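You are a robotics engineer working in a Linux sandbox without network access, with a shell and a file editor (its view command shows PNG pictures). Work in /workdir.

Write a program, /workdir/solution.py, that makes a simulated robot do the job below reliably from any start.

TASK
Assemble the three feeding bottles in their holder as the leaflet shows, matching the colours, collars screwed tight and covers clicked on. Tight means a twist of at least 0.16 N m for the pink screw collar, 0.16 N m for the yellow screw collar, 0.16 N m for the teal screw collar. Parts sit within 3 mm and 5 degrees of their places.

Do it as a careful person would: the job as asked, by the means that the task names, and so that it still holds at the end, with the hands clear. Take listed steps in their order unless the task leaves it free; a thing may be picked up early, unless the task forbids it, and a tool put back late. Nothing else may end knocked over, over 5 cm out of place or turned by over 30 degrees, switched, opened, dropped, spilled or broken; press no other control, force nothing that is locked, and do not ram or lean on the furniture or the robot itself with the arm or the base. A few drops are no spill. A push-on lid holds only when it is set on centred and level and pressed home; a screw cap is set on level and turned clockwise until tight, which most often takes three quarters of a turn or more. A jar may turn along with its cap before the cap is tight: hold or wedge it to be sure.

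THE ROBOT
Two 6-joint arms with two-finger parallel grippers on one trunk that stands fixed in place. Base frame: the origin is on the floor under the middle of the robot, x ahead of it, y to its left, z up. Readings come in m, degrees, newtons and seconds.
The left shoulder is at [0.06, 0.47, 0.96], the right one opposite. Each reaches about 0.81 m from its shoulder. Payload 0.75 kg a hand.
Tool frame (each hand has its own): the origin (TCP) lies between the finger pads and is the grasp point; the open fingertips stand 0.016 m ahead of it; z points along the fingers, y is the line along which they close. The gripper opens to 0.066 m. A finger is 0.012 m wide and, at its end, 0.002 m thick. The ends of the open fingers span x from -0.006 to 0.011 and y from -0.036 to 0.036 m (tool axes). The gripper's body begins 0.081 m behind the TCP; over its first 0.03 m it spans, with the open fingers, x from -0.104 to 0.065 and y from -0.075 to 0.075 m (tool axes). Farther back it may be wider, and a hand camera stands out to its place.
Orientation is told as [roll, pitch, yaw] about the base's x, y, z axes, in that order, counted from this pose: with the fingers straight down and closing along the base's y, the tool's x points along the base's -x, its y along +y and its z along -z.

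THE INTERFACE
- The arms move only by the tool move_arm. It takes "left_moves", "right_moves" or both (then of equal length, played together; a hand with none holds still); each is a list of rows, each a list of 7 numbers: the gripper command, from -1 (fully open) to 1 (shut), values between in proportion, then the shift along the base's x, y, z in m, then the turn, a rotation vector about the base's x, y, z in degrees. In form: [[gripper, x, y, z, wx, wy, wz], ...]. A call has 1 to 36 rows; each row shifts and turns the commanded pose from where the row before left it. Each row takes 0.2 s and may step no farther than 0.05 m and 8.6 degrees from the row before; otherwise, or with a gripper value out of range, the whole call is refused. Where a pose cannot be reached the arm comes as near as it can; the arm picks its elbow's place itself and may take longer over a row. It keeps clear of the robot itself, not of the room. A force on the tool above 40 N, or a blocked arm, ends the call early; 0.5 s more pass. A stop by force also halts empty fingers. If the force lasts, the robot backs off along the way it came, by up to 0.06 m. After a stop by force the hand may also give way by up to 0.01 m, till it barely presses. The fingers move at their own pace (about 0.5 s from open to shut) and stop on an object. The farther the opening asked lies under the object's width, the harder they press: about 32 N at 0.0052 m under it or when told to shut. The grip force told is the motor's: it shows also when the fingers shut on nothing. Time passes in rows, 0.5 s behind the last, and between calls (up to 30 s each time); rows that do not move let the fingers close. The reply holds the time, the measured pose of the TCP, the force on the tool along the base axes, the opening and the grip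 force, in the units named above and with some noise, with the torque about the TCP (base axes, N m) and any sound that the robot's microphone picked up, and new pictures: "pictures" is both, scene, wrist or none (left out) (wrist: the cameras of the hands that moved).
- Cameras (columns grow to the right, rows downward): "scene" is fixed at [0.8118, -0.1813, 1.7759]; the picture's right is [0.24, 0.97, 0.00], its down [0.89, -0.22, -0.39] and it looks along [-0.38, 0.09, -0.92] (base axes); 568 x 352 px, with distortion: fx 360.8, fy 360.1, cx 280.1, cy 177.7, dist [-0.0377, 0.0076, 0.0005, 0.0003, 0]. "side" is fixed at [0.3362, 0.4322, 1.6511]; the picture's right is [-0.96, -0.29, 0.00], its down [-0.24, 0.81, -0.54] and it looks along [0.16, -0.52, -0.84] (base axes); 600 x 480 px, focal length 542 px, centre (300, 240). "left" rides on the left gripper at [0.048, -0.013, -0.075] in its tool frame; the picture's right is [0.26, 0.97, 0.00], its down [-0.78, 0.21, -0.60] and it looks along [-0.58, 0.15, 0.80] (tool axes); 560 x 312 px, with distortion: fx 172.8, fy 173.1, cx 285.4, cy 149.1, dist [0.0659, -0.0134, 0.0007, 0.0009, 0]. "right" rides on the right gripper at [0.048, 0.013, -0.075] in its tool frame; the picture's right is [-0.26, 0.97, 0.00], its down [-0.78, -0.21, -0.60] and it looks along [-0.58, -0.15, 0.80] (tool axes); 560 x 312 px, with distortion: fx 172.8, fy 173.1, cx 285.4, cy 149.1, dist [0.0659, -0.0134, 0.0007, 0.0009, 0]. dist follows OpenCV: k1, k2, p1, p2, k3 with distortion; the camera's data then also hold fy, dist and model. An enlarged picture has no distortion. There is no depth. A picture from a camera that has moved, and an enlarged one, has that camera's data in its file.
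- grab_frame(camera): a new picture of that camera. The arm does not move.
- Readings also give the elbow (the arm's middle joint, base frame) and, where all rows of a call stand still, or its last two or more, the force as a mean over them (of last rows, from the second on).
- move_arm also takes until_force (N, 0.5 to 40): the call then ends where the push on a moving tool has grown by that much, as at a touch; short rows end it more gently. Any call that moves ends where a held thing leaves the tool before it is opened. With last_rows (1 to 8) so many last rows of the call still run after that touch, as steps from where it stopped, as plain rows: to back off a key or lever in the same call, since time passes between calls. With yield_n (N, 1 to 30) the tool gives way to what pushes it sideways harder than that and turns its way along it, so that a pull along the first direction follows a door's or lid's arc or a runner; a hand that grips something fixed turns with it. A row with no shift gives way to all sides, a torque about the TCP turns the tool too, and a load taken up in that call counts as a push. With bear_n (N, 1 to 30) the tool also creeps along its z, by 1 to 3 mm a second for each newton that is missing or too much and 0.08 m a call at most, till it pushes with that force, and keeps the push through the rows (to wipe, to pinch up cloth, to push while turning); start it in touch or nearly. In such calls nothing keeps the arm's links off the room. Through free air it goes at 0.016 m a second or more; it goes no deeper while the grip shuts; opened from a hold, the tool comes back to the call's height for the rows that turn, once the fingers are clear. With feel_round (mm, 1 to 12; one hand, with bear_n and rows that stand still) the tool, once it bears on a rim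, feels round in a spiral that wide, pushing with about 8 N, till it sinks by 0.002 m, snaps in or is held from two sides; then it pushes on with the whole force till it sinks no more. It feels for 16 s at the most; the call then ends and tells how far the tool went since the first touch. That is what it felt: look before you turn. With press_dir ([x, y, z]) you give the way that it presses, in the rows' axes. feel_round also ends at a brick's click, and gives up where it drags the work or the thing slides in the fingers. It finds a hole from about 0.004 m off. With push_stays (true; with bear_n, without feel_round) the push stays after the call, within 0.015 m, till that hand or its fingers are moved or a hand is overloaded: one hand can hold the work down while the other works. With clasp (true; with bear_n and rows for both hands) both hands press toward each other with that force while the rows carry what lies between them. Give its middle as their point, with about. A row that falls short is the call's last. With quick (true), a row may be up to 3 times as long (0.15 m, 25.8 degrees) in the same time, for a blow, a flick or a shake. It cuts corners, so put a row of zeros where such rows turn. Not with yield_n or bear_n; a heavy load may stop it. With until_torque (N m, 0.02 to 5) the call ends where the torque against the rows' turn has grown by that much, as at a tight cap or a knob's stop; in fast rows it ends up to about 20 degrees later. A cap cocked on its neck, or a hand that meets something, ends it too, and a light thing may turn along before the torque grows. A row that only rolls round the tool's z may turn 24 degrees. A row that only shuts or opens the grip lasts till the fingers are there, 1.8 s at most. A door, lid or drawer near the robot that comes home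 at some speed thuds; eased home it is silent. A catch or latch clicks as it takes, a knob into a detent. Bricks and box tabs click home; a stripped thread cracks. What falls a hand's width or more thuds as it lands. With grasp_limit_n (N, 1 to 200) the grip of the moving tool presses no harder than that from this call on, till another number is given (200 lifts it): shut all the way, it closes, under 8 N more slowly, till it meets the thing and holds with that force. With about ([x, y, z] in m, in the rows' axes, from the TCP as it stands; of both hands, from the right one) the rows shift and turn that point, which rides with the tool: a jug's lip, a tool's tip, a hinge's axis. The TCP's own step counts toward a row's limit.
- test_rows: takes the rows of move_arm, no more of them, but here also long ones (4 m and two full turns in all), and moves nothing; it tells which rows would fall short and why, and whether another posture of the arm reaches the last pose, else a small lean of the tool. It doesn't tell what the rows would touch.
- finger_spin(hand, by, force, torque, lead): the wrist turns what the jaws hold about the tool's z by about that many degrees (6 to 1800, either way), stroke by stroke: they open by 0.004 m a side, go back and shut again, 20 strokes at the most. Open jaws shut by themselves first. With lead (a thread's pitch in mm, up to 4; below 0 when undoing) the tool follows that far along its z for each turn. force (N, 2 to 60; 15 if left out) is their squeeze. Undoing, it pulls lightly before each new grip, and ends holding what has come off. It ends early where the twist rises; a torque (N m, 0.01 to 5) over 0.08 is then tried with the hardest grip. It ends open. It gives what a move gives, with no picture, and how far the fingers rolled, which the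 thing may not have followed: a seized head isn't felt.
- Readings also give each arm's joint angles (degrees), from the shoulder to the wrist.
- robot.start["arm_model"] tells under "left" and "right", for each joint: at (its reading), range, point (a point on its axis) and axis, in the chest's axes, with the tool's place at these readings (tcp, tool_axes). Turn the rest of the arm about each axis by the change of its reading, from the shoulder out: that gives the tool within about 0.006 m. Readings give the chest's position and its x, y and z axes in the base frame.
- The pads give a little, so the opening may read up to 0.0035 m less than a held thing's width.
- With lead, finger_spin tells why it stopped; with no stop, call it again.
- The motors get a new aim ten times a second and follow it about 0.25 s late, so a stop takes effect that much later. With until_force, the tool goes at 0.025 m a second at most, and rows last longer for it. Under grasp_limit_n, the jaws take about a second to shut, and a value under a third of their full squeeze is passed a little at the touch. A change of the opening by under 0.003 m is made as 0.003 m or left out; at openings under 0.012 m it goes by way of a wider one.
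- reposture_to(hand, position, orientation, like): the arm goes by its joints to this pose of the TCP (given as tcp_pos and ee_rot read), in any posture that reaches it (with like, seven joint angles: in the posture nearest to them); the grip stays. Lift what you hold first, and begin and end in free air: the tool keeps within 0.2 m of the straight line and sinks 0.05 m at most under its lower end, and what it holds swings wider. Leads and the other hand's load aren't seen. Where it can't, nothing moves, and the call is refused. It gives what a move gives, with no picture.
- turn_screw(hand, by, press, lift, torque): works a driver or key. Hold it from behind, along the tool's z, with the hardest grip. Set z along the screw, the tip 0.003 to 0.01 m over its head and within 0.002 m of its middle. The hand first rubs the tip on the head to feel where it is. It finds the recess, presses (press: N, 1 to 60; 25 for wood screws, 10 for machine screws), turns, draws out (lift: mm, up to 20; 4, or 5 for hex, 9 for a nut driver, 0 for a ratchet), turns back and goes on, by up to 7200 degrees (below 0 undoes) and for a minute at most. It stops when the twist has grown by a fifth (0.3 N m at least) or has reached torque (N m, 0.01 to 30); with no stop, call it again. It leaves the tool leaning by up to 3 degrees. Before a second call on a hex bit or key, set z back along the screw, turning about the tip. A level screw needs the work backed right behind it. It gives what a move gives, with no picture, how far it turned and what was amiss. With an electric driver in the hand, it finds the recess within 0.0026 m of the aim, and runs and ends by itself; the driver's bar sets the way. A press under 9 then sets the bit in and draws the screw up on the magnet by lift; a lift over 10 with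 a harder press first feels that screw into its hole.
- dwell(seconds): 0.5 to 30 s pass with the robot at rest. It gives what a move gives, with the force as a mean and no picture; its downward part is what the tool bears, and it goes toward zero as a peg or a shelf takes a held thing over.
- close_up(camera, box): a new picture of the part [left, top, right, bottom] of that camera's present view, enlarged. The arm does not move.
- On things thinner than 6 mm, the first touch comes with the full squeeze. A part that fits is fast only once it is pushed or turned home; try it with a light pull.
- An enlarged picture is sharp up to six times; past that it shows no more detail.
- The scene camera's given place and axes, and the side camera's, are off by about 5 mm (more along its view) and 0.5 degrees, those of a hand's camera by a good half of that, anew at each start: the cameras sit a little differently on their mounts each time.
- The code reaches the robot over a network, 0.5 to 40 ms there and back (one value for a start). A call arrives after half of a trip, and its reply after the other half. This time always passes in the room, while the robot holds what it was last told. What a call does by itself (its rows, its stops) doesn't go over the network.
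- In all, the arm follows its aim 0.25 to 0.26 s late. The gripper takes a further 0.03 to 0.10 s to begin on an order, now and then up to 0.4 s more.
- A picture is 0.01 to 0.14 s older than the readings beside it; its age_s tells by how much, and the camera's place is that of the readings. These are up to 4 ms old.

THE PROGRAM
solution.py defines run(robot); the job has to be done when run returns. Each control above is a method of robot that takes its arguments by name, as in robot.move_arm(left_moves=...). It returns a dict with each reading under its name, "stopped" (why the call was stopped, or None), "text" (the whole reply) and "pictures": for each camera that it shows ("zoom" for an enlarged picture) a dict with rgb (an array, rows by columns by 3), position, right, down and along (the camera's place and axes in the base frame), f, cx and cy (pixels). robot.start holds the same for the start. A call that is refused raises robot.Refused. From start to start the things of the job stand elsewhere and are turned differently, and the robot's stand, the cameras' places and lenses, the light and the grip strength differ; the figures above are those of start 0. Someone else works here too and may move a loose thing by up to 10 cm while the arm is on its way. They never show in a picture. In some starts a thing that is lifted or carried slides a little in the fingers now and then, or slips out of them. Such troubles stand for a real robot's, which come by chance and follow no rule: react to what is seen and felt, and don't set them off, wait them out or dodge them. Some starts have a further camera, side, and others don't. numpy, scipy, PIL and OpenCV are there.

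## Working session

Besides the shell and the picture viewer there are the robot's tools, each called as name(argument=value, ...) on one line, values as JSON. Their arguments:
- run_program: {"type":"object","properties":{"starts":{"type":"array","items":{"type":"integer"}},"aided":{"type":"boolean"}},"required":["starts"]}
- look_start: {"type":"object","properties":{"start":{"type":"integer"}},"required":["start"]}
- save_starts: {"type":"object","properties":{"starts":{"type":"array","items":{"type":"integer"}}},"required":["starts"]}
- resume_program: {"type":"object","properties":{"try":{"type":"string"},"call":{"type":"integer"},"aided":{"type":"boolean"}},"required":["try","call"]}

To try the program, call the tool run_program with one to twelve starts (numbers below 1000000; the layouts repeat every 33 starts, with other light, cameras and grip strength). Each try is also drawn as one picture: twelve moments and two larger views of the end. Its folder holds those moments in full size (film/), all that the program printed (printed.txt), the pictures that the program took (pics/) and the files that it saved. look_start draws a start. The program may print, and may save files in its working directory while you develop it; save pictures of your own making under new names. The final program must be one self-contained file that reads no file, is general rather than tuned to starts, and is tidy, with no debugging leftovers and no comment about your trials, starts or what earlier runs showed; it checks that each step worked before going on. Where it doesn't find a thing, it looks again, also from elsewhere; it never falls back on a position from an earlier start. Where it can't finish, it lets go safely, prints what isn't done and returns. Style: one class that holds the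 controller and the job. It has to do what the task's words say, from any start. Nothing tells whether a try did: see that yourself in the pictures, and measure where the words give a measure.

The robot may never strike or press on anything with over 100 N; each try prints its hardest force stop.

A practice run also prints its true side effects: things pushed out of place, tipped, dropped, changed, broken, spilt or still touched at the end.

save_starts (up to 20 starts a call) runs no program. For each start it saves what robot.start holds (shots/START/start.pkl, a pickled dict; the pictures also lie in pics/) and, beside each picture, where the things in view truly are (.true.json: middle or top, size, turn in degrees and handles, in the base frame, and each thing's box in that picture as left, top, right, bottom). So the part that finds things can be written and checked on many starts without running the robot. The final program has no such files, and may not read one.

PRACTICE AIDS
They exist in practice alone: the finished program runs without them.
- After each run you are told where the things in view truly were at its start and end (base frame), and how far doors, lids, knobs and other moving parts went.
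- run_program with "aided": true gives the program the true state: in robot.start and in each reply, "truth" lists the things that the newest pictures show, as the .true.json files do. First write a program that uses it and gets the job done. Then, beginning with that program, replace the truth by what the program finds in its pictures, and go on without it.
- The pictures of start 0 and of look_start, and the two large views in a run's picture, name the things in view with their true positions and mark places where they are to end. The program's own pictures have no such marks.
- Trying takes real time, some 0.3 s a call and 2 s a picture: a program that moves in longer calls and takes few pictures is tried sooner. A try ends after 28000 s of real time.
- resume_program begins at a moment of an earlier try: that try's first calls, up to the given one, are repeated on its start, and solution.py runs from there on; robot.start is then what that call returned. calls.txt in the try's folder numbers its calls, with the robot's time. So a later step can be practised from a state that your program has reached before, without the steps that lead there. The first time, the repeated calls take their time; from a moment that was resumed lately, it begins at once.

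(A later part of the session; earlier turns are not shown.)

```bash
cd /workdir/dev; cat src/40_vision.py src/50_hand.py
```

```text
# ---------------------------------------------------------------- pictures

def picture_pose(picture):
    left, _, right = np.linalg.svd(np.c_[picture["right"], picture["down"], picture["along"]])
    return frame(picture["position"], left @ right)


def lens_of(picture):
    return Record(f=np.array([picture["f"], picture.get("fy", picture["f"])]), dist=picture.get("dist"),
                  centre=np.array([picture["cx"], picture["cy"]]) - 0.5, size=np.array(picture["rgb"].shape[1::-1]))


def make_view(picture, gain, T):
    """A picture, colour balanced, with its lens and the camera's pose."""
    rgb = cv2.GaussianBlur(picture["rgb"].astype(np.float32), (0, 0), 0.7) * np.float32(gain)
    code = tint_code(rgb)
    seen = (1 - PAINT_ODDS[code, PAINT["dark"]]) * (picture["rgb"].max(-1) > 0)
    return Record(**vars(lens_of(picture)), T=T, rgb=rgb, code=code, seen=seen.astype(np.float32), doubt=0.0)


def stitch(pictures):
    """Enlarged pictures of one fixed camera joined into one; what none of them shows is black."""
    f = pictures[0]["f"]
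    corners = np.array([(corner - [p["cx"], p["cy"]]) * f / p["f"]
                        for p in pictures for corner in (np.zeros(2), lens_of(p).size)])
    centre = -corners.min(0)
    width, height = np.ceil(np.ptp(corners, axis=0)).astype(int)
    canvas = np.zeros((height, width, 3), np.uint8)
    for p in pictures:
        scale = f / p["f"]
        shift = centre - 0.5 - scale * lens_of(p).centre
        cv2.warpAffine(p["rgb"], np.c_[np.eye(2) * scale, shift], (width, height), canvas,
                       borderMode=cv2.BORDER_TRANSPARENT)
    return dict(pictures[0], rgb=canvas, cx=centre[0], cy=centre[1])


def depth(view, points):
    return (points - view.T[:3, 3]) @ view.T[:3, 2]


def project(view, points):
    local = (points - view.T[:3, 3]) @ view.T[:3, :3]
    xy = local[..., :2] / np.maximum(local[..., 2:], 1e-3)
    if view.dist is not None:
        k1, k2, p1, p2 = view.dist[:4]
        x, y = np.moveaxis(np.clip(xy, -2, 2), -1, 0)
        r2 = np.minimum(x * x + y * y, 4)
        xy = xy * (1 + r2 * (k1 + r2 * k2))[..., None] + np.stack(
            [2 * p1 * x * y + p2 * (r2 + 2 * x * x), p1 * (r2 + 2 * y * y) + 2 * p2 * x * y], -1)
    return xy * view.f + view.centre


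def in_view(view, pixels, border=2):
    return ((pixels >= border) & (pixels < view.size - 1 - border)).all(-1)


def point_at_height(view, pixels, height):
    """Where the sight lines through pixels of an undistorted view come down to a height."""
    rays = np.concatenate([(pixels - view.centre) / view.f, np.ones_like(pixels[..., :1])], -1) @ view.T[:3, :3].T
    return view.T[:3, 3] + rays * (height - view.T[2, 3]) / np.minimum(rays[..., 2:], -1e-3)


def sample(image, pixels):
    pixels = np.float32(np.clip(pixels, -1e4, 1e4))
    return cv2.remap(image, pixels[..., 0], pixels[..., 1], cv2.INTER_LINEAR, borderMode=cv2.BORDER_REPLICATE)


def paint_map(view, paint):
    return PAINT_ODDS[view.code, paint].astype(np.float32) * view.seen


def box_corners(middle, half):
    return middle + half * (np.indices((2, 2, 2)).reshape(3, -1).T * 2 - 1)


def hide(view, points, margin=2):
    """Mark what lies within the outline of the points as telling nothing."""
    if (depth(view, points) > 0.01).all():
        outline = cv2.convexHull(np.int32(np.clip(project(view, points), -1e4, 1e4)))
        cv2.fillConvexPoly(view.seen, outline, 0)
        cv2.polylines(view.seen, [outline], True, 0, 2 * margin)


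# ---------------------------------------------------------------- fitting shapes to edges
# An edge table has a row for each point on an edge: place, tangent, way out, inner paint, outer paint.

def blocked(shape, section, points, eye):
    """Whether that section of the shape hides each point from the eye, all in the shape's frame."""
    rays = unit(eye - points)
    nearest = ((shape.middle - points) * rays).sum(1)
    chord = shape.radius ** 2 + shape.height ** 2 / 4 - norm(points + rays * nearest[:, None] - shape.middle) ** 2
    half = np.sqrt(np.maximum(chord, 0))
    enter, leave = np.maximum(nearest - half, 0.5 * MM), np.minimum(nearest + half, norm(eye - points))
    result = leave > enter
    reach = enter[result, None] + (leave - enter)[result, None] * np.linspace(0, 1, 48) ** 1.3
    result[result] = section[section_cells(shape, points[result, None] + rays[result, None] * reach[..., None])].any(1)
    return result


def shape_edges(shape, eye, spacing):
    """Edge table of the outline, creases and colour borders that the eye sees of a turned shape."""
    rows = []
    distance, bearing = np.hypot(eye[0], eye[1]), np.arctan2(eye[1], eye[0])
    paints = np.where(shape.paint == PAINT["glass"], PAINT["any"], shape.paint)

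    def add(radius, height, angle, tangent, out, inner, outer):
        cos, sin, one = np.cos(angle), np.sin(angle), np.ones_like(angle)
        way = [-sin, cos, 0 * one] if tangent is None else [tangent[0] * cos, tangent[0] * sin, tangent[1] * one]
        rows.append(np.stack([radius * cos, radius * sin, height * one, *way, out[0] * cos, out[0] * sin,
                              out[1] * one, inner * one, outer * one], 1))

    for k, (corner, end, along, normal, paint) in enumerate(
            zip(shape.start, shape.end, shape.along, shape.normal, paints)):
        radius, height = corner
        if radius > 0:
            along0, normal0, paint0 = shape.along[k - 1], shape.normal[k - 1], paints[k - 1]
            angle = bearing + np.linspace(0, 2 * np.pi, int(2 * np.pi * radius / spacing) + 6, endpoint=False)
            sight = np.c_[distance * np.cos(angle - bearing) - radius, np.full(len(angle), eye[2] - height)]
            facing0, facing = (sight @ np.c_[normal0, normal] / np.hypot(distance, eye[2] - height)).T
            convex = along0 @ normal > 0
            rim, both = convex & (facing0 * facing < 0), (facing0 > 0.12) & (facing > 0.12)
            add(radius, height, angle[rim], None, unit(normal0 + normal),
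                np.where(facing0[rim] > 0, paint0, paint), PAINT["other"])
            if paint0 != paint:
                add(radius, height, angle[both], None, unit(along0 + along) * (1 if paint0 > paint else -1),
                    max(paint0, paint), PAINT["other"])
            elif convex and along0 @ along < 0.75:
                add(radius, height, angle[both], None, unit(normal0 + normal), paint, PAINT["any"])
        count = int(norm(end - corner) / spacing + 0.5)
        if normal[0] > 0.05 and count:
            cosine = (normal[0] * radius + normal[1] * (height - eye[2])) / (normal[0] * max(distance, 1e-6))
            if abs(cosine) < 1:
                place = corner + (end - corner) * np.tile((np.arange(count) + 0.5) / count, 2)[:, None]
                add(*place.T, bearing + np.repeat([1, -1], count) * np.arccos(cosine), along, normal, paint,
                    PAINT["other"])
    edges = np.vstack(rows)
    edges = edges[~blocked(shape, shape.section, edges[:, :3] + edges[:, 6:9] * 0.5 * MM, eye)]
    if shape.main_paint == PAINT["glass"] and eye[2] > 0.3 * distance:
        add(*GLASS_FLOOR, bearing + np.arange(2, 2 * np.pi - 2, spacing / GLASS_FLOOR[0]), None, (1, 0), PAINT["any"],
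            PAINT["other"])
        edges = np.vstack([edges, rows[-1][~blocked(shape, shape.opaque, rows[-1][:, :3], eye)]])
    return edges


def unblocked(edges, T, eye, others):
    """The rows of an edge table (frame T) that no other body, given as (shape, pose), hides."""
    for shape, pose in others:
        to_shape = inverse(pose) @ T
        points = apply(to_shape, edges[:, :3] + edges[:, 6:9] * 0.5 * MM)
        edges = edges[~blocked(shape, shape.opaque, points, apply(to_shape, eye))]
    return edges


def stack_edges(members, others=(), spacing=2 * MM):
    """Edge model of shapes on one axis, given as (shape, height), that other bodies may hide."""
    def edges(T, eye):
        tables = []
        for shape, height in members:
            table = shape_edges(shape, eye - UP * height, spacing)
            table[:, 2] += height
            mates = [(mate, T @ frame(UP * level)) for mate, level in members if mate is not shape]
            tables.append(unblocked(table, T, eye, mates))
        return unblocked(np.vstack(tables), T, eye, others)
    return edges


def squeezed(model, direction, share):
    """An edge model pressed to a share of its width along a direction."""
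    def edges(T, eye):
        local = direction @ T[:3, :3]
        scale = np.eye(3) + (share - 1) * np.outer(local, local)
        table = model(T, np.linalg.solve(scale, eye))
        return np.c_[table[:, :3] @ scale, table[:, 3:6] @ scale, table[:, 6:]]
    return edges


def rectangle_edges(middle, half, inner, outer):
    tables = []
    for axis, sign in ((0, 1), (0, -1), (1, 1), (1, -1)):
        out, tangent = sign * np.eye(3)[axis], np.eye(3)[1 - axis]
        places = middle + out * half[axis] + tangent * np.arange(0.003 - half[1 - axis], half[1 - axis], 0.006)[:, None]
        tables.append(np.c_[places, np.tile(np.r_[tangent, out, PAINT[inner], PAINT[outer]], (len(places), 1))])
    return np.vstack(tables)


def board_edges(T, eye):
    """Edge model of the mat, the holder's plate and its coloured rings."""
    tables = [rectangle_edges(-0.8 * MM * UP, (0.1568, 0.347), "mat", "wood"),
              rectangle_edges(HOLDER[0] + UP * HOLDER[1], HOLDER[1], "white", "mat")]
    for colour, place in RING_PLACES.items():
        ring = shape_edges(SHAPES["ring", colour], eye - place[:3, 3], 4 * MM)
        ring[:, :3] += place[:3, 3]
        tables.append(ring[ring[:, 9] == PAINT[colour]])
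    return np.vstack(tables)


def match_edges(view, edges, T, reach):
    """Search across each model edge, up to reach pixels, for the picture's edge.

    Returns the points, their pixel shifts per metre, the offsets found, their weights, and which are in sight.
    """
    points = apply(T, edges[:, :3])
    pixels = project(view, points)
    keep = in_view(view, pixels) & (depth(view, points) > 0.01)
    edges, points, pixels = edges[keep], points[keep], pixels[keep]
    if not len(edges):
        return None
    slope = np.stack([project(view, points + step) - pixels for step in np.eye(3) * 1e-4], -1) / 1e-4
    tangent = unit(np.einsum("nij,nj->ni", slope, edges[:, 3:6] @ T[:3, :3].T))
    across = np.c_[tangent[:, 1], -tangent[:, 0]]
    outward = np.einsum("ni,nij,nj->n", across, slope, edges[:, 6:9] @ T[:3, :3].T)
    across[outward < 0] *= -1
    step = max(0.7, reach / 14)
    offsets = np.arange(-int(reach / step) - 5, int(reach / step) + 6) * step
    line = pixels[:, None] + across[:, None] * offsets[:, None]
    colours = (sample(view.rgb, line + tangent[:, None]) + sample(view.rgb, line - tangent[:, None])) / 2
    seen, code, offsets = sample(view.seen, line), tint_code(colours), offsets[4:-4]
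    inner, outer = edges[:, 9:10].astype(int), edges[:, 10:11].astype(int)
    inside = PAINT_ODDS[code, inner].astype(np.float32)
    outside = np.where(outer == PAINT["other"], 1 - 0.6 * inside * (inner > 0), 0.3 + 0.7 * PAINT_ODDS[code, outer])
    fits = np.maximum(inside[:, :-8], inside[:, 2:-6]) * np.maximum(outside[:, 8:], outside[:, 6:-2])
    fits += view.doubt * (1 - fits)
    clear = np.minimum(seen[:, :-8], np.where(outer == PAINT["any"], 1, seen[:, 8:]))
    contrast = norm(colours[:, 2:] - colours[:, :-2])
    before, here, after = contrast[:, 2:-4], contrast[:, 3:-3], contrast[:, 4:-2]
    score = here / (here + 14) * fits * clear * ((here >= before) & (here > after) & (here > 2.5))
    best = np.arange(len(edges)), np.argmax(score * np.exp(-0.7 * (offsets / reach) ** 2), 1)
    bend = np.minimum(before[best] - 2 * here[best] + after[best], -1e-6)
    found = offsets[best[1]] + step * np.clip(0.5 * (before[best] - after[best]) / bend, -0.5, 0.5)
    return (points, np.einsum("ni,nij->nj", across, slope), found, np.where(score[best] > 0.08, score[best], 0),
            clear[:, len(offsets) // 2] > 0.5)


def align(views, model, T, pivot, spread, reaches, grain=0.0):
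    """Move a model from pose T until its edges fit the views.

    spread: how far T may be off (3 shifts of the pivot, 3 turns); reaches: the search widths in pixels;
    grain: the size, in metres, of the errors that the model itself has.
    """
    start, prior = T @ frame(pivot), np.diag(np.asarray(spread, float) ** -2)
    fit = Record(T=T, support=0.0, count=0, information=prior)
    for reach in reaches:
        matches = [match_edges(view, model(fit.T, apply(inverse(fit.T), view.T[:3, 3])), fit.T, reach)
                   for view in views]
        if not any(matches):
            break
        points, slope, offset, weight, clear = map(np.concatenate, zip(*filter(None, matches)))
        pose = fit.T @ frame(pivot)
        jacobian, moved, step = np.c_[slope, np.cross(points - pose[:3, 3], slope)], difference(pose, start), np.zeros(6)
        sharp = np.maximum(0.6, grain * norm(slope))
        for share in (0.6, 0.35, 0.2, 0.15):
            scale = np.maximum(share * reach, sharp)
            trust = weight / (1 + ((offset - jacobian @ step) / scale) ** 2) ** 2 / (8 * scale ** 2)
            information = jacobian.T @ (jacobian * trust[:, None]) + prior
            step = np.linalg.solve(information, jacobian.T @ (trust * offset) - prior @ moved)
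        good = (weight > 0) & clear & (np.abs(offset - jacobian @ step) < 2 * sharp)
        fit = Record(T=displaced(pose, step) @ frame(-pivot), support=good.sum() / max(clear.sum(), 20),
                     count=int(good.sum()), information=information)
    return fit


# ---------------------------------------------------------------- finding shapes by their colours

def stencil(shape, elevation):
    """How a shape looks from that many degrees above its equator: flat points, their paints and weights.

    Points with negative weights form a halo round it, where its paint should not be.
    """
    if elevation not in shape.stencils:
        sight = np.array([np.cos(elevation * DEG), 0, np.sin(elevation * DEG)])
        axes = np.array([[0, 1, 0], [-sight[2], 0, sight[0]]])
        facets = []
        for start, end, normal, paint in zip(shape.start, shape.end, shape.normal, shape.paint):
            lower, upper, normals = (circle(*ring, 24) for ring in (start, end, normal))
            for k in np.flatnonzero((normals + np.roll(normals, 1, 0)) @ sight > 0):
                facet = np.array([lower[k - 1], lower[k], upper[k], upper[k - 1]]) - shape.middle
                facets.append(((paint != shape.main_paint, facet.mean(0) @ sight), facet @ axes.T, paint))
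        image = np.zeros((141, 141), np.uint8)
        for _, facet, paint in sorted(facets, key=lambda entry: entry[0]):
            cv2.fillConvexPoly(image, np.int32((facet / MM + 70) * 16), int(paint), shift=4)
        gap = cv2.distanceTransform(np.uint8(image == 0), cv2.DIST_L2, 3)
        pitch = 4 if shape.main_paint == PAINT["glass"] else 3
< truncated 67 characters >< 7)))[1::pitch, 1::pitch])
        rows, columns = rows * pitch + 1, columns * pitch + 1
        paints = image[rows, columns]
        weights = np.where(paints == 0, -0.6, np.where(paints == shape.main_paint, 1, 2.5)) * pitch ** 2
        shape.stencils[elevation] = (np.c_[columns - 70, rows - 70] * MM, np.where(paints, paints, shape.main_paint),
                                     weights)
    return shape.stencils[elevation]


def likeness(views, shape, T, shifts=np.zeros((1, 3))):
    """For each shift of pose T: the area (mm^2) of colour that the shape explains, and that as a share."""
    middle, axis = apply(T, shape.middle), T[:3, 2]
    total, sight_share, area = 0, 0, 0
    for view in views:
        sight = unit(view.T[:3, 3] - middle)
        flat, paints, weights = stencil(shape, 6 * int(round(np.arcsin(np.clip(sight @ axis, -1, 1)) / (6 * DEG))))
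        sideways = unit(np.cross(axis, sight) + 1e-9)
        pixels = project(view, middle + flat @ np.array([sideways, np.cross(sight, sideways)]) + shifts[:, None])
        columns, rows = np.moveaxis(np.clip(pixels + 0.5, 0, view.size - 1).astype(int), -1, 0)
        seen, body = view.seen[rows, columns] * in_view(view, pixels, 0), np.maximum(weights, 0)
        total = total + (seen * (PAINT_ODDS[view.code[rows, columns], paints] - 0.3 * (weights > 0))) @ weights
        sight_share, area = sight_share + seen @ body / body.sum(), area + seen @ body
    return total / np.maximum(sight_share, 1), total / (0.7 * np.maximum(area, 300)) * np.minimum(2 * sight_share, 1)


def grid_shifts(radius, pitch):
    line = np.arange(-round(radius / pitch), round(radius / pitch) + 1) * pitch
    shifts = np.stack(np.meshgrid(line, line, [0.0]), -1).reshape(-1, 3)
    return shifts[norm(shifts) < radius + pitch / 2]


def search(views, kind, shape, place, radius, board):
    """For each way that the part can rest, its best pose near a place, as (area explained, pose), best first."""
    def best(anchor, headings, tilts, supports, shifts):
        options = []
        for heading in headings if tilts[0] % 180 else [0]:
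            T = resting_pose(shape, anchor, heading, tilts, board, supports)
            scores = likeness(views, shape, T, shifts)[0]
            options.append((scores.max(), heading, frame(shifts[scores.argmax()]) @ T))
        return max(options, key=lambda option: option[0])

    def uneven(anchor, supports, span):
        return np.ptp(ground_height(apply(inverse(board), anchor + grid_shifts(span, span / 3)), supports)) > 0

    results = []
    for tilt, low, high in RESTS[kind]:
        leaning = 0 < tilt < 60
        supports = (BOARD, JIG, RACK) if leaning and kind == "tube" else (BOARD, JIG)
        props = supports[1:] if kind == "tube" else supports
        if leaning and not uneven(place, props, radius + 0.025):
            continue
        count = 24 if shape.height > 0.06 else 8 if leaning else 12
        pitch = 2 * np.pi / count
        _, heading, T = best(place, np.arange(count) * pitch, [tilt], None, grid_shifts(radius, max(radius / 4, 5 * MM)))
        anchor = apply(T, shape.anchor)
        if leaning and not uneven(anchor, props, 0.025):
            continue
        score, _, T = best(anchor, heading + np.arange(-2, 3) * pitch / 3, np.arange(low, high + 1, 3),
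                           supports if tilt % 180 else None, grid_shifts(8 * MM, 2 * MM))
        results.append((score, T))
    return sorted(results, key=lambda result: -result[0])


def blobs(view, paint, height, count):
    """Places at that height where a paint gathers, strongest first."""
    per_metre = view.f[0] / abs(view.T[2, 3] - height)
    size = int(per_metre * (0.04 if paint == PAINT["glass"] else 0.024)) | 1
    density = cv2.blur(paint_map(view, paint), (size, size))
    places = []
    for _ in range(count):
        _, peak, _, pixel = cv2.minMaxLoc(density)
        if peak < 0.15:
            break
        places.append(point_at_height(view, np.array(pixel, float), height))
        cv2.circle(density, pixel, int(1.2 * size), 0, -1)
    return places


def overlap(a, b):
    """Whether two parts would take up the same room."""
    points = apply(inverse(b.T) @ a.T, np.vstack([a.shape.skin, a.shape.anchor]))
    return norm(a.T[:3, 3] - b.T[:3, 3]) < 0.2 and shape_distance(b.shape, points).min() < -7 * MM


def search_widths(views, place, widest):
    """Narrowing search widths in pixels, from so many mm down, for something at a place."""
    per_metre = max(view.f[0] / norm(view.T[:3, 3] - place) for view in views)
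    return np.maximum(per_metre * MM * np.array([w for w in (9, 6, 4, 2.5, 1.5, 1) if w <= widest]), 2)


def sharpen(views, shape, T, spread, others=(), widest=6, squeeze=(UP, 1)):
    """A part's pose fitted to its edges, with measures of how well edges and colours agree."""
    fit = align(views, squeezed(stack_edges([(shape, 0)], others), *squeeze), T, shape.anchor, spread,
                search_widths(views, T[:3, 3], widest), 0.25 * MM)
    (area,), (share,) = likeness(views, shape, fit.T)
    return Record(shape=shape, T=fit.T, support=fit.support, share=share, score=area * fit.support,
                  quality=share * fit.support)


def rest_spread(T):
    return [0.006, 0.006, 0.004] + [0.06 if abs(T[2, 2]) > 0.999 else 0.2] * 3


def fit_part(views, kind, shape, place, radius, board, others=(), tries=2):
    """The part's best fitting poses near a place, found by colour and sharpened on its edges, best first."""
    options = search(views, kind, shape, place, radius, board)
    finds = [sharpen(views, shape, T, rest_spread(T), others) for score, T in options[:tries]
             if score > max(0.6 * options[0][0], 0) and likeness(views, shape, T)[1][0] > 0.15]
    return sorted(finds, key=lambda find: -find.score)


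def find_parts(views, wanted, board):
    """Finds for the wanted (kind, colour) pairs, as far as the views show them."""
    finds = []
    for kind, colour in sorted(set(wanted), key=str):
        shape, places = SHAPES[kind, colour], []
        for view in views:
            height = board[2, 3] + (0.035 if kind == "bottle" else 0.018)
            for place in blobs(view, shape.main_paint, height, 3 if kind in ("collar", "cover") else 7):
                if all(norm(place - other) > 0.015 for other in places):
                    places.append(place)
        for place in places:
            for find in fit_part(views, kind, shape, place, 0.03 if kind == "bottle" else 0.018, board)[:1]:
                find.kind, find.colour = kind, colour
                finds.append(find)
    chosen, wanted = [], list(wanted)
    for find in sorted(finds, key=lambda find: -find.quality * find.score ** 0.5 if find.score > 0 else 0):
        if find.quality > 0.1 and (find.kind, find.colour) in wanted and not any(overlap(find, c) for c in chosen):
            wanted.remove((find.kind, find.colour))
            chosen.append(find)
    return chosen


# ---------------------------------------------------------------- the board and the leaflet

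def rough_board(view, height):
    """Pose of the blue mat in a view that need not be colour balanced."""
    pitch = 0.005
    ground = np.stack(np.meshgrid(np.arange(0.1, 0.95, pitch), np.arange(-0.7, 0.7, pitch), [height], indexing="ij"),
                      -1)[:, :, 0]
    pixels = project(view, ground)
    blue = np.float32(np.clip(10 * blueness(sample(view.rgb, pixels)), -1, 1) * in_view(view, pixels))
    cells = np.moveaxis(np.mgrid[-50:51, -80:81], 0, -1) * pitch
    options = []
    for yaw in np.arange(-15, 16, 2.5) * DEG:
        outside = (np.abs(cells @ turn(2, yaw)[:2, :2]) - BOARD[1][:2]).max(-1)
        kernel = np.select([outside < -0.03, outside < 0, outside < 0.025], [0.2, 1, -1]).astype(np.float32)
        _, score, _, (column, row) = cv2.minMaxLoc(cv2.filter2D(blue, -1, kernel, borderType=cv2.BORDER_CONSTANT))
        options.append((score, frame(ground[row, column]) @ turn(2, yaw)))
    return max(options, key=lambda option: option[0])[1]


def blueness(rgb):
    return (rgb[..., 2] - rgb[..., 0]) / (rgb.sum(-1) + 90)


def mat_colour(view, board):
    """The colour that the mat has in a view, or None if too little of it shows."""
    points = apply(board, np.moveaxis(np.mgrid[-0.14:0.14:0.01, -0.33:0.33:0.01, 0:1], 0, -1)[:, :, 0])
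    pixels = project(view, points)
    colours = sample(view.rgb, pixels)[in_view(view, pixels) & (depth(view, points) > 0) & (sample(view.seen, pixels) > 0.5)]
    if len(colours) < 100:
        return None
    return np.median(colours[blueness(colours) >= 0.5 * np.percentile(blueness(colours), 90)], 0)


def leaflet_points(rise, side):
    """Points on the sheet, from the middle of its lower edge."""
    rise, side = np.broadcast_arrays(rise, side)
    return np.stack([rise * np.cos(LEAFLET_SLOPE), side, rise * np.sin(LEAFLET_SLOPE)], -1).reshape(-1, 3)


def find_leaflet(views, board):
    """Pose of the lower edge of the leaflet that stands behind the board, or None."""
    height, half = LEAFLET_SIZE[0], LEAFLET_SIZE[1] / 2
    rise, side = np.linspace(0.008, 0.7 * height, 12)[:, None], np.linspace(0.008 - half, half - 0.008, 24)
    rim = np.vstack([leaflet_points(0.008, side), leaflet_points(rise, side[[0, -1]])])
    beside = np.vstack([leaflet_points(0, side) - [0.012, 0, 0], leaflet_points(rise, side[[0, -1]] * 1.1)])
    shifts = np.moveaxis(np.mgrid[0.16:0.34:0.005, -0.4:0.4:0.008, 0:1], 0, -1).reshape(-1, 3) - UP * BOARD_THICKNESS
    maps = [paint_map(view, PAINT["glass"]) + paint_map(view, PAINT["cream"]) / 2 - paint_map(view, PAINT["wood"])
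            for view in views]
    options = []
    for yaw in np.arange(-24, 25, 2) * DEG:
        scores = 0
        for view, whiteness in zip(views, maps):
            for points, sign in ((rim, 1), (beside, -1)):
                pixels = project(view, apply(board, apply(turn(2, yaw), points) + shifts[:, None]))
                scores = scores + sign * (sample(whiteness, pixels) * in_view(view, pixels)).mean(1)
        options.append((scores.max(), board @ frame(shifts[scores.argmax()]) @ turn(2, yaw)))
    score, pose = max(options, key=lambda option: option[0])
    return pose if score > 0.5 else None


def hide_surroundings(view, board, leaflet):
    """Leave out the holder, the leaflet and, beyond the table, all that has no strong colour."""
    table = np.zeros(view.seen.shape, np.uint8)
    cv2.fillConvexPoly(table, cv2.convexHull(np.int32(project(view, apply(board, box_corners(*TABLE))))), 1)
    view.seen *= np.maximum(table, sum(paint_map(view, PAINT[paint]) for paint in COLOURS + ("blue",)).clip(0, 1))
    hide(view, apply(board, box_corners(*HOLDER)))
    for colour, place in RING_PLACES.items():
        hide(view, apply(board @ place, SHAPES["ring", colour].skin))
    if leaflet is not None:
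        sheet = leaflet_points(np.array([[0], [LEAFLET_SIZE[0] + 0.02]]), np.array([-0.5, 0.5]) * LEAFLET_SIZE[1])
        hide(view, apply(leaflet, np.vstack([sheet, sheet * [1.7, 1, 0]])), 4)


# ---------------------------------------------------------------- the gripper and its grasps

FULL_GAP = 0.066
# Sections of a finger (mm, tool frame): z, x from and to, and y from and to beyond half the gap.
FINGER = np.array([(-70, -20, 22, 3, 25), (-35, -22, 27, 2, 25), (0, -11, 13, 0, 9), (16, -6, 6.5, 0, 2.5)])
# Boxes (mm, tool frame) round the rail, the two camera housings and the wrist.
HAND_BOXES = (((-28, -76, -112), (33, 76, -74)), ((-106, -24, -130), (-56, 24, -76)), ((38, -26, -97), (66, 26, -72)),
              ((-56, -26, -180), (26, 26, -112)), ((-36, -36, -235), (36, 36, -180)))
# Where each kind of part is taken (mm): height on its axis, how far ahead of the TCP that lies, its width there.
GRIPS = {"bottle": ((72, 3, 50), (55, 3, 50), (72, 9, 50)), "tube": ((77.5, 9, 36.2),), "teat": ((14, 10, 30.2),),
         "collar": ((13, 10, 47.2),), "cover": ((22, 4, 45.4), (22, 9, 45.4))}
GRIP_FORCES = {"bottle": 16, "tube": 14, "teat": 4, "collar": 16, "cover": 14}
# For each kind (mm): its place above the bottle's foot, and how far over that place it clears what is there,
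# is lined up, has entered, and is let go.
SEATS = {"bottle": (0, 40, 31, 14, 1), "tube": (29.8, 90, 22, 8, 8), "teat": (108.6, 26, 14, 1, 1),
         "collar": (95.2, 69, 27, 7, 6), "cover": (112.2, 54, 12, 2, 2)}
# The collar's thread: how far it sinks and turns. The twist that ends the turning is safely over the 0.16 N m asked.
THREAD_DEPTH, THREAD_TURN, TIGHT_TWIST = 6.5 * MM, 720 * DEG, 0.25
# Tipped this far on the edge of its foot, a bottle is wedged in its ring.
WEDGE_TILT, FOOT_RADIUS = 7 * DEG, 22.5 * MM
STROKE_GAP = 0.055


def hand_points(gap):
    """Points on the gripper's outside (tool frame), each with the room it needs and how much its room counts."""
    fingers = []
    for z in (16, 11, 5, -2, -10, -18, -26, -35, -46, -58, -70):
        x0, x1, y0, y1 = (np.interp(z, FINGER[:, 0], FINGER[:, k]) for k in range(1, 5))
        fingers += [(x, side * (y + gap / MM / 2), z) for x in np.linspace(x0, x1, 3 if z > -15 else 5)
                    for y in (y0, y1) for side in (1, -1)]
    body = []
    for low, high in HAND_BOXES:
        grid = np.stack(np.meshgrid(*(np.linspace(a, b, int((b - a) / 17) + 2) for a, b in zip(low, high))), -1)
        body.append(grid[((grid == low) | (grid == high)).any(-1)])
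    points = np.vstack([fingers, *body]) * MM
    behind = 0.016 - points[:, 2]
    return np.c_[points, np.interp(behind, (0, 0.08), (MM, 4 * MM)), np.interp(behind, (0.01, 0.04), (4, 1))]


def grasps(kind):
    """Tool poses in the part's frame, but for a turn about its axis, with their slant from its top and side."""
    rows = [(height * MM, ahead * MM, slant * DEG, roll) for height, ahead, _ in GRIPS[kind]
            for slant in range(0, 181, 5) for roll in (0, np.pi)]
    height, ahead, slant, roll = np.array(rows).T
    poses = tool_pose(UP * height[:, None], 0, slant, roll) @ frame(-UP * ahead[:, None])
    return poses, slant, roll == 0


def strain(q):
    """How awkward postures are: about 1 for each joint near a limit or a singularity, infinite beyond."""
    waist, shoulder, elbow, twist, pitch, roll = np.moveaxis(q / DEG, -1, 0)
    near = np.stack([(52 - elbow) / 14, (elbow - 128) / 20, (38 - pitch) / 14, (pitch - 90) / 20, (shoulder - 52) / 14,
                     (np.abs(waist) - 90) / 20, (np.abs(twist) - 90) / 45, (np.abs(roll) - 100) / 45])
    cost = (np.maximum(near, 0) ** 2).sum(0) + 0.15 * ((twist / 90) ** 2 + (roll / 90) ** 2)
    return np.where((near < 1.15).all(0), cost, np.inf)


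def tipped(foot, way, angle):
    """The foot of a bottle that is tipped sideways on its edge."""
    edge = foot[:3, 3] + FOOT_RADIUS * way
    return frame(edge, rotation(np.cross(UP, way) * angle)) @ frame(-edge) @ foot


def backed_off(T, distance):
    """Tool poses drawn back half along the fingers and half upward."""
    return frame(unit(UP - T[..., :3, 2]) * distance) @ T
```

```bash
cd /workdir/dev; cat src/60_job.py
```

```text
# ---------------------------------------------------------------- the controller and the job

class BottleJob:
    """Finds the parts, calibrates both arms with their cameras, and assembles the bottles step by step."""

    TABLE_HEIGHT_GUESS = 0.75
    PARKED = np.array([45, -35, 128, 0, 80, 0]) * DEG
    TURNS = turn(2, np.arange(0, 360, 7.5) * DEG)

    def __init__(self, robot):
        self.robot, self.reading = robot, robot.start
        self.arms = [self.make_arm(hand) for hand in HANDS]
        self.fixed_cameras = [Record(name=name, lens=lens_of(picture), T=picture_pose(picture), gain=None)
                              for name, picture in robot.start["pictures"].items() if name not in HANDS]
        self.board = self.leaflet = None
        self.loose = []
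        self.stacks = {colour: [] for colour in COLOURS}

    def make_arm(self, hand):
        model = self.robot.start["arm_model"][hand]
        shoulder = np.add(self.robot.start["chest position"], model["point"][1])
        picture = self.robot.start["pictures"][hand]
        arm = Record(name=hand, side=np.sign(shoulder[1]), shoulder=shoulder, lens=lens_of(picture), gain=np.ones(3),
                     errors=np.zeros(15), sightings=[], lead=np.zeros(6), gap=FULL_GAP, held=None, grasp=None, squash=1)
        arm.mount = inverse(self.read_pose(arm)) @ picture_pose(picture)
        arm.planned = arm.reached = self.joints(arm)
        return arm

    def note(self, *words):
        pass

    # ---- where the arms are

    def read_pose(self, arm):
        turned = Rotation.from_euler("xyz", self.reading[arm.name + "_ee_rot"], degrees=True).as_matrix()
        return frame(self.reading[arm.name + "_tcp_pos"], turned @ np.diag([-1.0, 1, -1]))

    def joints(self, arm):
        return solve_joints(frame(-arm.shoulder) @ self.read_pose(arm))

    def tool(self, arm, q=None, errors=None):
        """The tool's true pose for joint readings q (default: the present ones)."""
        errors = arm.errors if errors is None else errors
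        return frame(arm.shoulder + errors[6:9]) @ forward((self.joints(arm) if q is None else q) + errors[:6])

    def joints_for(self, arm, T):
        return solve_joints(frame(-arm.shoulder - arm.errors[6:9]) @ T) - arm.errors[:6]

    def camera_mount(self, arm, errors=None):
        errors = arm.errors if errors is None else errors
        return arm.mount @ frame(errors[9:12], rotation(errors[12:]))

    def finger_gap(self, arm):
        return self.reading[arm.name + "_finger_gap"]

    # ---- motion

    def follow(self, arm, path, blind=False, smooth=False, **options):
        """Lead the joints along a path, commanding each beyond its friction. Returns why it stopped, or None.

        The path starts where the arm is measured to be or, if blind, where the last path ended.
        If smooth, the allowance for friction stays as it is, so that the rows show the path alone.
        """
        last, lead = arm.planned, arm.lead
        if not blind:
            last = self.joints(arm)
            lead = np.clip(lead - (last - arm.reached), -dead_band(last), dead_band(last))
        aim, rows = forward(last + lead), []
        grip = float(np.clip(1 - 2 * arm.gap / FULL_GAP, -1, 1))
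        for q in path:
            lead, last = lead if smooth else np.clip(lead + 10 * (q - last), -dead_band(q), dead_band(q)), q
            step = difference(forward(q + lead), aim)
            count = int(max(norm(step[:3]) / 0.049, norm(step[3:]) / (8.5 * DEG))) + 1
            rows += [[grip, *(step[:3] / count).tolist(), *(step[3:] / count / DEG).tolist()]] * count
            aim = forward(q + lead)
        for first in range(0, len(rows), 36):
            self.reading = self.robot.move_arm(**{arm.name + "_moves": rows[first:first + 36]}, **options)
            if self.reading["stopped"]:
                last, lead = self.joints(arm), np.zeros(6)
                self.note("stopped:", self.reading["stopped"])
                break
        arm.planned, arm.lead, arm.reached = last, lead, self.joints(arm)
        return self.reading["stopped"]

    def move_joints(self, arm, corners, pace=1.0):
        """Go through joint-space corners, easing in and out."""
        corners = [self.joints(arm), *corners]
        path = np.vstack([np.linspace(a, b, 25) for a, b in zip(corners, corners[1:])])
        poses = forward(path)
        steps = np.array([difference(a, b) for a, b in zip(poses[1:], poses)])
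        cost = np.max([norm(steps[:, :3]) / 0.042, norm(steps[:, 3:]) / (7.5 * DEG),
                       np.abs(np.diff(path, axis=0)).max(1) / (9 * DEG)], 0) / pace
        rows = np.r_[0, np.cumsum(cost + 1e-6)]
        speeds = np.r_[0.4, 0.75, np.ones(max(int(rows[-1] - 1.5), 0)), 0.7, 0.4, 0.15, 0]
        marks = np.cumsum(speeds) / speeds.sum() * rows[-1]
        return self.follow(arm, np.array([np.interp(marks, rows, joint) for joint in path.T]).T)

    def move_line(self, arm, T, step=0.012, blind=False, **options):
        start = self.tool(arm, arm.planned if blind else None)
        way = difference(T, start)
        count = int(max(norm(way[:3]) / step, norm(way[3:]) / (4 * DEG))) + 1
        return self.move_through(arm, [displaced(start, way * k / count) for k in range(1, count + 1)], blind=blind,
                                 **options)

    def move_through(self, arm, poses, forces=np.zeros(3), **options):
        """Lead the tool through poses while it exerts a force, or one for each pose."""
        path = self.joints_for(arm, np.array(poses))
        if np.isnan(path).any():
            raise RuntimeError("a pose is out of reach")
        forces = np.broadcast_to(forces, (len(path), 3))
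        return self.follow(arm, [q + bend(q, force) for q, force in zip(path, forces)], **options)

    def settle(self, arm, T, sideways=0.7 * MM, upright=3 * MM, tries=4):
        """Correct until the tool is within these distances of T, sparing the shoulder, which sticks the most."""
        for _ in range(tries):
            q, error = self.joints(arm), difference(T, self.tool(arm))
            if self.bears(arm):
                error[2] = max(error[2], 0)
            level = abs(error[2]) < upright
            if level and norm(error[:2]) < sideways and norm(error[3:]) < 1.5 * DEG:
                break
            scale = np.array([0.2 * MM, 0.2 * MM, 2 * MM, 0.7 * DEG, 0.7 * DEG, DEG])
            damping = np.diag(1 / np.array([5, 0.08 if level else 5, 5, 5, 5, 5]) / DEG)
            self.follow(arm, [q + np.linalg.lstsq(np.vstack([jacobian_of(q) / scale[:, None], damping]),
                                                  np.r_[error / scale, np.zeros(6)], rcond=None)[0]])

    def bears(self, arm):
        """Whether the tool presses down on something, beyond what the joints' friction shows."""
        return self.reading[arm.name + "_ft_force"][2] > 7.5

    def relax(self, arm):
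        """Stop pressing: bring the command back to where the arm is."""
        self.follow(arm, [self.joints(arm)], blind=True)

    def set_gap(self, arm, gap, **options):
        arm.gap = gap
        self.reading = self.robot.move_arm(**{arm.name + "_moves": [[1 - 2 * gap / FULL_GAP] + [0.0] * 6]}, **options)

    def travel(self, arm, goal):
        """Go to a posture by the lowest way that keeps clear of everything."""
        for other in self.arms:
            if other is not arm:
                self.park(other)
        self.go_clear(arm, goal)

    def park(self, arm):
        goal = self.PARKED * [arm.side, 1, 1, 1, 1, 1]
        if np.abs(self.joints(arm) - goal).max() > 6 * DEG:
            self.go_clear(arm, goal)

    def go_clear(self, arm, goal):
        start = self.joints(arm)
        routes = [[goal]] if self.board is None else [
            [self.raised(arm, start, up), self.raised(arm, goal, down), goal]
            for up, down in ((0, 0), (0.04, 0.04), (0.09, 0.03), (0.03, 0.09), (0.09, 0.09), (0.15, 0.08),
                             (0.08, 0.15), (0.16, 0.16), (0.24, 0.24))]
        best = (-np.inf, routes[0])
        for route in routes if self.board is not None else ():
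            corners = [start, *route]
            path = np.vstack([np.linspace(a, b, int(np.abs(b - a).max() / (1.5 * DEG)) + 2)
                              for a, b in zip(corners, corners[1:])])
            poses = self.tool(arm, path)
            room = self.clearance(poses, self.moving_points(arm), cap=0.04)
            away = [norm(poses[:, :3, 3] - poses[end, :3, 3]) for end in (0, -1)]
            wanted = np.min([np.full(len(room), 0.025), room[0] - 2 * MM + 0.2 * away[0],
                             room[-1] - 2 * MM + 0.2 * away[1]], 0)
            best = max(best, ((room - wanted).min(), route), key=lambda option: option[0])
            if best[0] >= 0:
                break
        if self.move_joints(arm, best[1], 0.8 if arm.held else 1.0):
            raise RuntimeError("the arm was stopped on its way")

    def raised(self, arm, q, height):
        """The posture with the tool that much higher, drawn toward the shoulder if need be."""
        T = frame(UP * height) @ self.tool(arm, q)
        inward = unit((arm.shoulder - T[:3, 3] + HAND_LENGTH * T[:3, 2]) * [1, 1, 0])
        options = self.joints_for(arm, frame(inward * np.arange(0, 0.2, 0.01)[:, None]) @ T)
        usable = np.flatnonzero(options[:, 2] >= min(q[2], 50 * DEG) - DEG)
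        if height == 0 or not len(usable):
            return q
        higher = options[usable[0]]
        if higher[4] < 22 * DEG or np.abs(higher - q)[3:].max() > 45 * DEG:
            higher[3:] = q[3:]
        return higher

    # ---- keeping clear

    def ring_pose(self, colour):
        return self.board @ RING_PLACES[colour]

    def bodies(self, without=()):
        """Shape and pose of every ring and every part that no hand holds."""
        parts = self.loose + [part for stack in self.stacks.values() for part in stack]
        return ([(SHAPES["ring", colour], self.ring_pose(colour)) for colour in COLOURS]
                + [(part.shape, part.T) for part in parts if not any(part is other for other in without)])

    def moving_points(self, arm):
        if not arm.held:
            return hand_points(max(arm.gap, 0))
        load = apply(inverse(arm.grasp), arm.held.shape.skin[::2])
        return np.vstack([hand_points(self.finger_gap(arm)), np.c_[load, np.tile([0, 1], (len(load), 1))]])

    def clearance(self, poses, points, bodies=None, cap=0.02):
        """For each pose, the least room that the points (with their needs and weights) have to spare."""
        world = (points[:, :3] @ np.swapaxes(poses[:, :3, :3], 1, 2) + poses[:, None, :3, 3]).reshape(-1, 3)
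        local = apply(inverse(self.board), world)
        room = local[:, 2] + BOARD_THICKNESS
        low = np.flatnonzero(local[:, 2] < 2 * RACK[1][2] + cap + 0.005)
        for box in (BOARD, JIG, RACK):
            room[low] = np.minimum(room[low], box_distance(local[low], *box))
        if self.leaflet is not None:
            far = np.flatnonzero(local[:, 0] > 0.1)
            sheet = apply(inverse(self.leaflet @ turn(1, -LEAFLET_SLOPE)), world[far])
            half = np.array([*LEAFLET_SIZE, 0.1]) / 2
            room[far] = np.minimum(room[far], box_distance(sheet, half * [1, 0, -1], half) - 0.004)
        near = np.flatnonzero(world[:, 0] < 0.25)
        for arm in self.arms:
            for middle, half in ((arm.shoulder, (0.11, 0.11, 0.05)), (arm.shoulder * [1, 0, 0.5], (0.12, 0.62, 0.37))):
                room[near] = np.minimum(room[near], box_distance(world[near], middle, half))
        low = np.flatnonzero(local[:, 2] < 0.17 + cap)
        x, y = world[low, 0].copy(), world[low, 1].copy()
        for shape, T in self.bodies() if bodies is None else bodies:
            middle = apply(T, shape.middle)
            span = shape.radius + shape.height / 2 * np.abs(T[:2, 2]) + cap + 0.005
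            near = low[(np.abs(x - middle[0]) < span[0]) & (np.abs(y - middle[1]) < span[1])]
            room[near] = np.minimum(room[near], shape_distance(shape, apply(inverse(T), world[near])))
        return np.minimum(((room.reshape(len(poses), -1) - points[:, 3]) * points[:, 4]).min(1), cap)

    # ---- cameras

    def enlarged(self, camera, box):
        box = np.clip(box, 0, np.tile(camera.lens.size, 2))
        return self.robot.close_up(camera=camera.name, box=box.round(1).tolist())["pictures"]["zoom"]

    def whole_picture(self, camera):
        return self.robot.grab_frame(camera=camera.name)["pictures"][camera.name]

    def hand_view(self, arm, points=None, margin=0.012):
        """A view from the hand's camera, enlarged round the points if any are given. It carries the tool's pose."""
        if points is None:
            picture = self.whole_picture(arm)
        else:
            camera = Record(**vars(arm.lens), T=self.tool(arm) @ self.camera_mount(arm))
            pixels = np.clip(project(camera, points), 0, camera.size)
            border = margin * camera.f[0] / max(np.median(depth(camera, points)), 0.05) + 4
            half = camera.size / 2 * np.clip(((np.ptp(pixels, axis=0) + 2 * border) / camera.size).max(), 0.22, 1)
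            middle = np.clip((pixels.min(0) + pixels.max(0)) / 2, half, camera.size - half)
            picture = self.enlarged(arm, np.r_[middle - half, middle + half])
        q = solve_joints(frame(-arm.shoulder) @ picture_pose(picture) @ inverse(arm.mount))
        view = make_view(picture, arm.gain, self.tool(arm, q) @ self.camera_mount(arm))
        view.q, view.tool, view.picture, view.doubt = q, self.tool(arm, q), picture, 0.3
        return view

    def register(self, view, spread, reaches):
        """Correct a view's camera pose on the board's edges. Returns the fit."""
        fit = align([view], board_edges, self.board, apply(inverse(self.board), view.T[:3, 3]), spread, reaches)
        fit.camera = self.board @ inverse(fit.T) @ view.T
        return fit

    def find_board(self):
        """Take the board as the measure of all things, and place the fixed cameras by it."""
        views = []
        for camera in self.fixed_cameras:
            picture = self.whole_picture(camera)
            view = make_view(picture, 1, camera.T)
            guess = rough_board(view, self.TABLE_HEIGHT_GUESS) if self.board is None else self.board
            colour = mat_colour(view, guess)
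            if colour is None:
                continue
            view = make_view(picture, MAT_RGB / colour, camera.T)
            fit = align([view], board_edges, guess, np.zeros(3), [0.02, 0.02, 0.03, 0.012, 0.012, 0.05],
                        [10, 7, 5, 3, 2, 2])
            self.note("board", camera.name, fit.support, fit.count)
            if fit.support > 0.35:
                if self.board is None:
                    self.board = frame(fit.T[:3, 3]) @ turn(2, np.arctan2(fit.T[1, 0], fit.T[0, 0]))
                view.T = camera.T = self.board @ inverse(fit.T) @ camera.T
                camera.gain = MAT_RGB / colour
                views.append(view)
        self.fixed_cameras = [camera for camera in self.fixed_cameras if camera.gain is not None]
        if not views:
            raise RuntimeError("the work board is not to be seen")
        self.leaflet = find_leaflet(views, self.board)

    def overview(self, camera):
        """The table round the board in one sharp view, joined from enlarged pictures."""
        lens = Record(**vars(camera.lens), T=camera.T)
        area = apply(self.board, np.moveaxis(np.mgrid[-0.21:0.38:0.02, -0.6:0.61:0.02, -0.01:0.12:0.11], 0, -1))
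        pixels = project(lens, area.reshape(-1, 3))
        pixels = pixels[in_view(lens, pixels)]
        zoom = np.clip(900 * norm(camera.T[:3, 3] - self.board[:3, 3]) / lens.f[0], 1.5, 3.5)
        tile = lens.size / zoom
        low, high = pixels.min(0), np.maximum(pixels.max(0) - tile, pixels.min(0))
        pictures = []
        for corner in np.stack(np.meshgrid(*(np.linspace(a, b, int(np.ceil((b - a) / (0.94 * size))) + 1)
                                             for a, b, size in zip(low, high, tile))), -1).reshape(-1, 2):
            if ((pixels > corner + 6) & (pixels < corner + tile - 6)).all(1).any():
                pictures.append(self.enlarged(camera, np.r_[corner, corner + tile]))
        view = make_view(stitch(pictures), camera.gain, camera.T)
        view.T = camera.T = self.register(view, [0.004] * 3 + [0.004] * 3, [5, 3, 2, 2]).camera
        hide_surroundings(view, self.board, self.leaflet)
        return view

    def still_wanted(self):
        return [(kind, None if kind in ("tube", "teat") else colour)
                for colour in COLOURS for kind in STEPS[len(self.stacks[colour]):]]

    def survey(self):
        """With both arms out of the way, find all the parts that are not yet in the holder."""
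        for arm in self.arms:
            self.park(arm)
        views = [self.overview(camera) for camera in self.fixed_cameras]
        for view in views:
            for stack in self.stacks.values():
                for part in stack:
                    hide(view, apply(part.T, part.shape.skin))
        self.loose = find_parts(views, self.still_wanted(), self.board)
        return views

    # ---- calibration

    def calibrate(self, arm):
        """Learn where the arm truly is from how its camera sees the board in several postures."""
        colours = []
        for x, y, z, tilt, swing, roll in ((-0.1, 0.2, 0.24, 0, 0, 0), (-0.12, 0.08, 0.21, 10, -30, -50),
                                           (-0.12, 0.1, 0.2, 35, -25, -130), (-0.15, 0.05, 0.2, 25, 0, 0),
                                           (-0.1, 0.1, 0.2, 35, 20, 40), (-0.1, 0.22, 0.22, 20, 35, 70),
                                           (-0.05, 0.15, 0.21, 45, 15, 140)):
            place = apply(self.board, np.array([x, arm.side * y, z]))
            outward = (place - arm.shoulder) * [1, 1, 0]
            T = tool_pose(place, np.arctan2(outward[1], outward[0]) + arm.side * swing * DEG, tilt * DEG,
                          arm.side * roll * DEG)
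            options = self.joints_for(arm, frame(-outward * np.arange(0, 0.4, 0.02)[:, None]) @ T)
            usable = np.flatnonzero(options[:, 2] > 45 * DEG)
            if not len(usable):
                continue
            self.travel(arm, options[usable[0]])
            view = self.hand_view(arm)
            colour = mat_colour(make_view(view.picture, 1, view.T), self.board)
            if colour is not None:
                colours.append(colour)
                arm.gain = MAT_RGB / np.median(colours, 0)
                self.add_sighting(arm, view)
        if len(arm.sightings) < 4:
            raise RuntimeError(f"the {arm.name} hand's camera does not make out the board")

    def add_sighting(self, arm, seen):
        """Add a view of the board to the arm's calibration."""
        fits = []
        for nod, pan in ((0, 0), (0.05, 0), (-0.05, 0), (0, 0.05), (0, -0.05))[:1 if len(arm.sightings) > 3 else 5]:
            view = make_view(seen.picture, arm.gain, seen.T @ turn(0, nod) @ turn(1, pan))
            fits.append(self.register(view, [0.02] * 3 + [0.06] * 3, [20, 14, 10, 6, 4, 3, 2, 2]))
        fit = max(fits, key=lambda fit: fit.count)
        self.note("sighting", arm.name, fit.count, fit.support, difference(fit.camera, seen.T) / np.repeat([MM, DEG], 3))
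        if fit.count < 100 or fit.support < 0.4:
            return
        covariance = np.linalg.inv(fit.information) + np.diag(np.repeat([0.8 * MM, 0.15 * DEG], 3) ** 2)
        arm.sightings.append((seen.q, fit.camera, np.linalg.inv(np.linalg.cholesky(covariance))))
        spread = np.r_[np.array([1.5, 1.5, 1.5, 3, 3, 3]) * DEG, [0.015] * 3, [0.003] * 3, [0.35 * DEG] * 3]

        def misfit(scaled):
            errors = scaled * spread
            mount = self.camera_mount(arm, errors)
            return np.concatenate([scaled] + [weight @ difference(self.tool(arm, q, errors) @ mount, camera)
                                              for q, camera, weight in arm.sightings])

        arm.errors = least_squares(misfit, arm.errors / spread, loss="soft_l1", f_scale=2).x * spread
```

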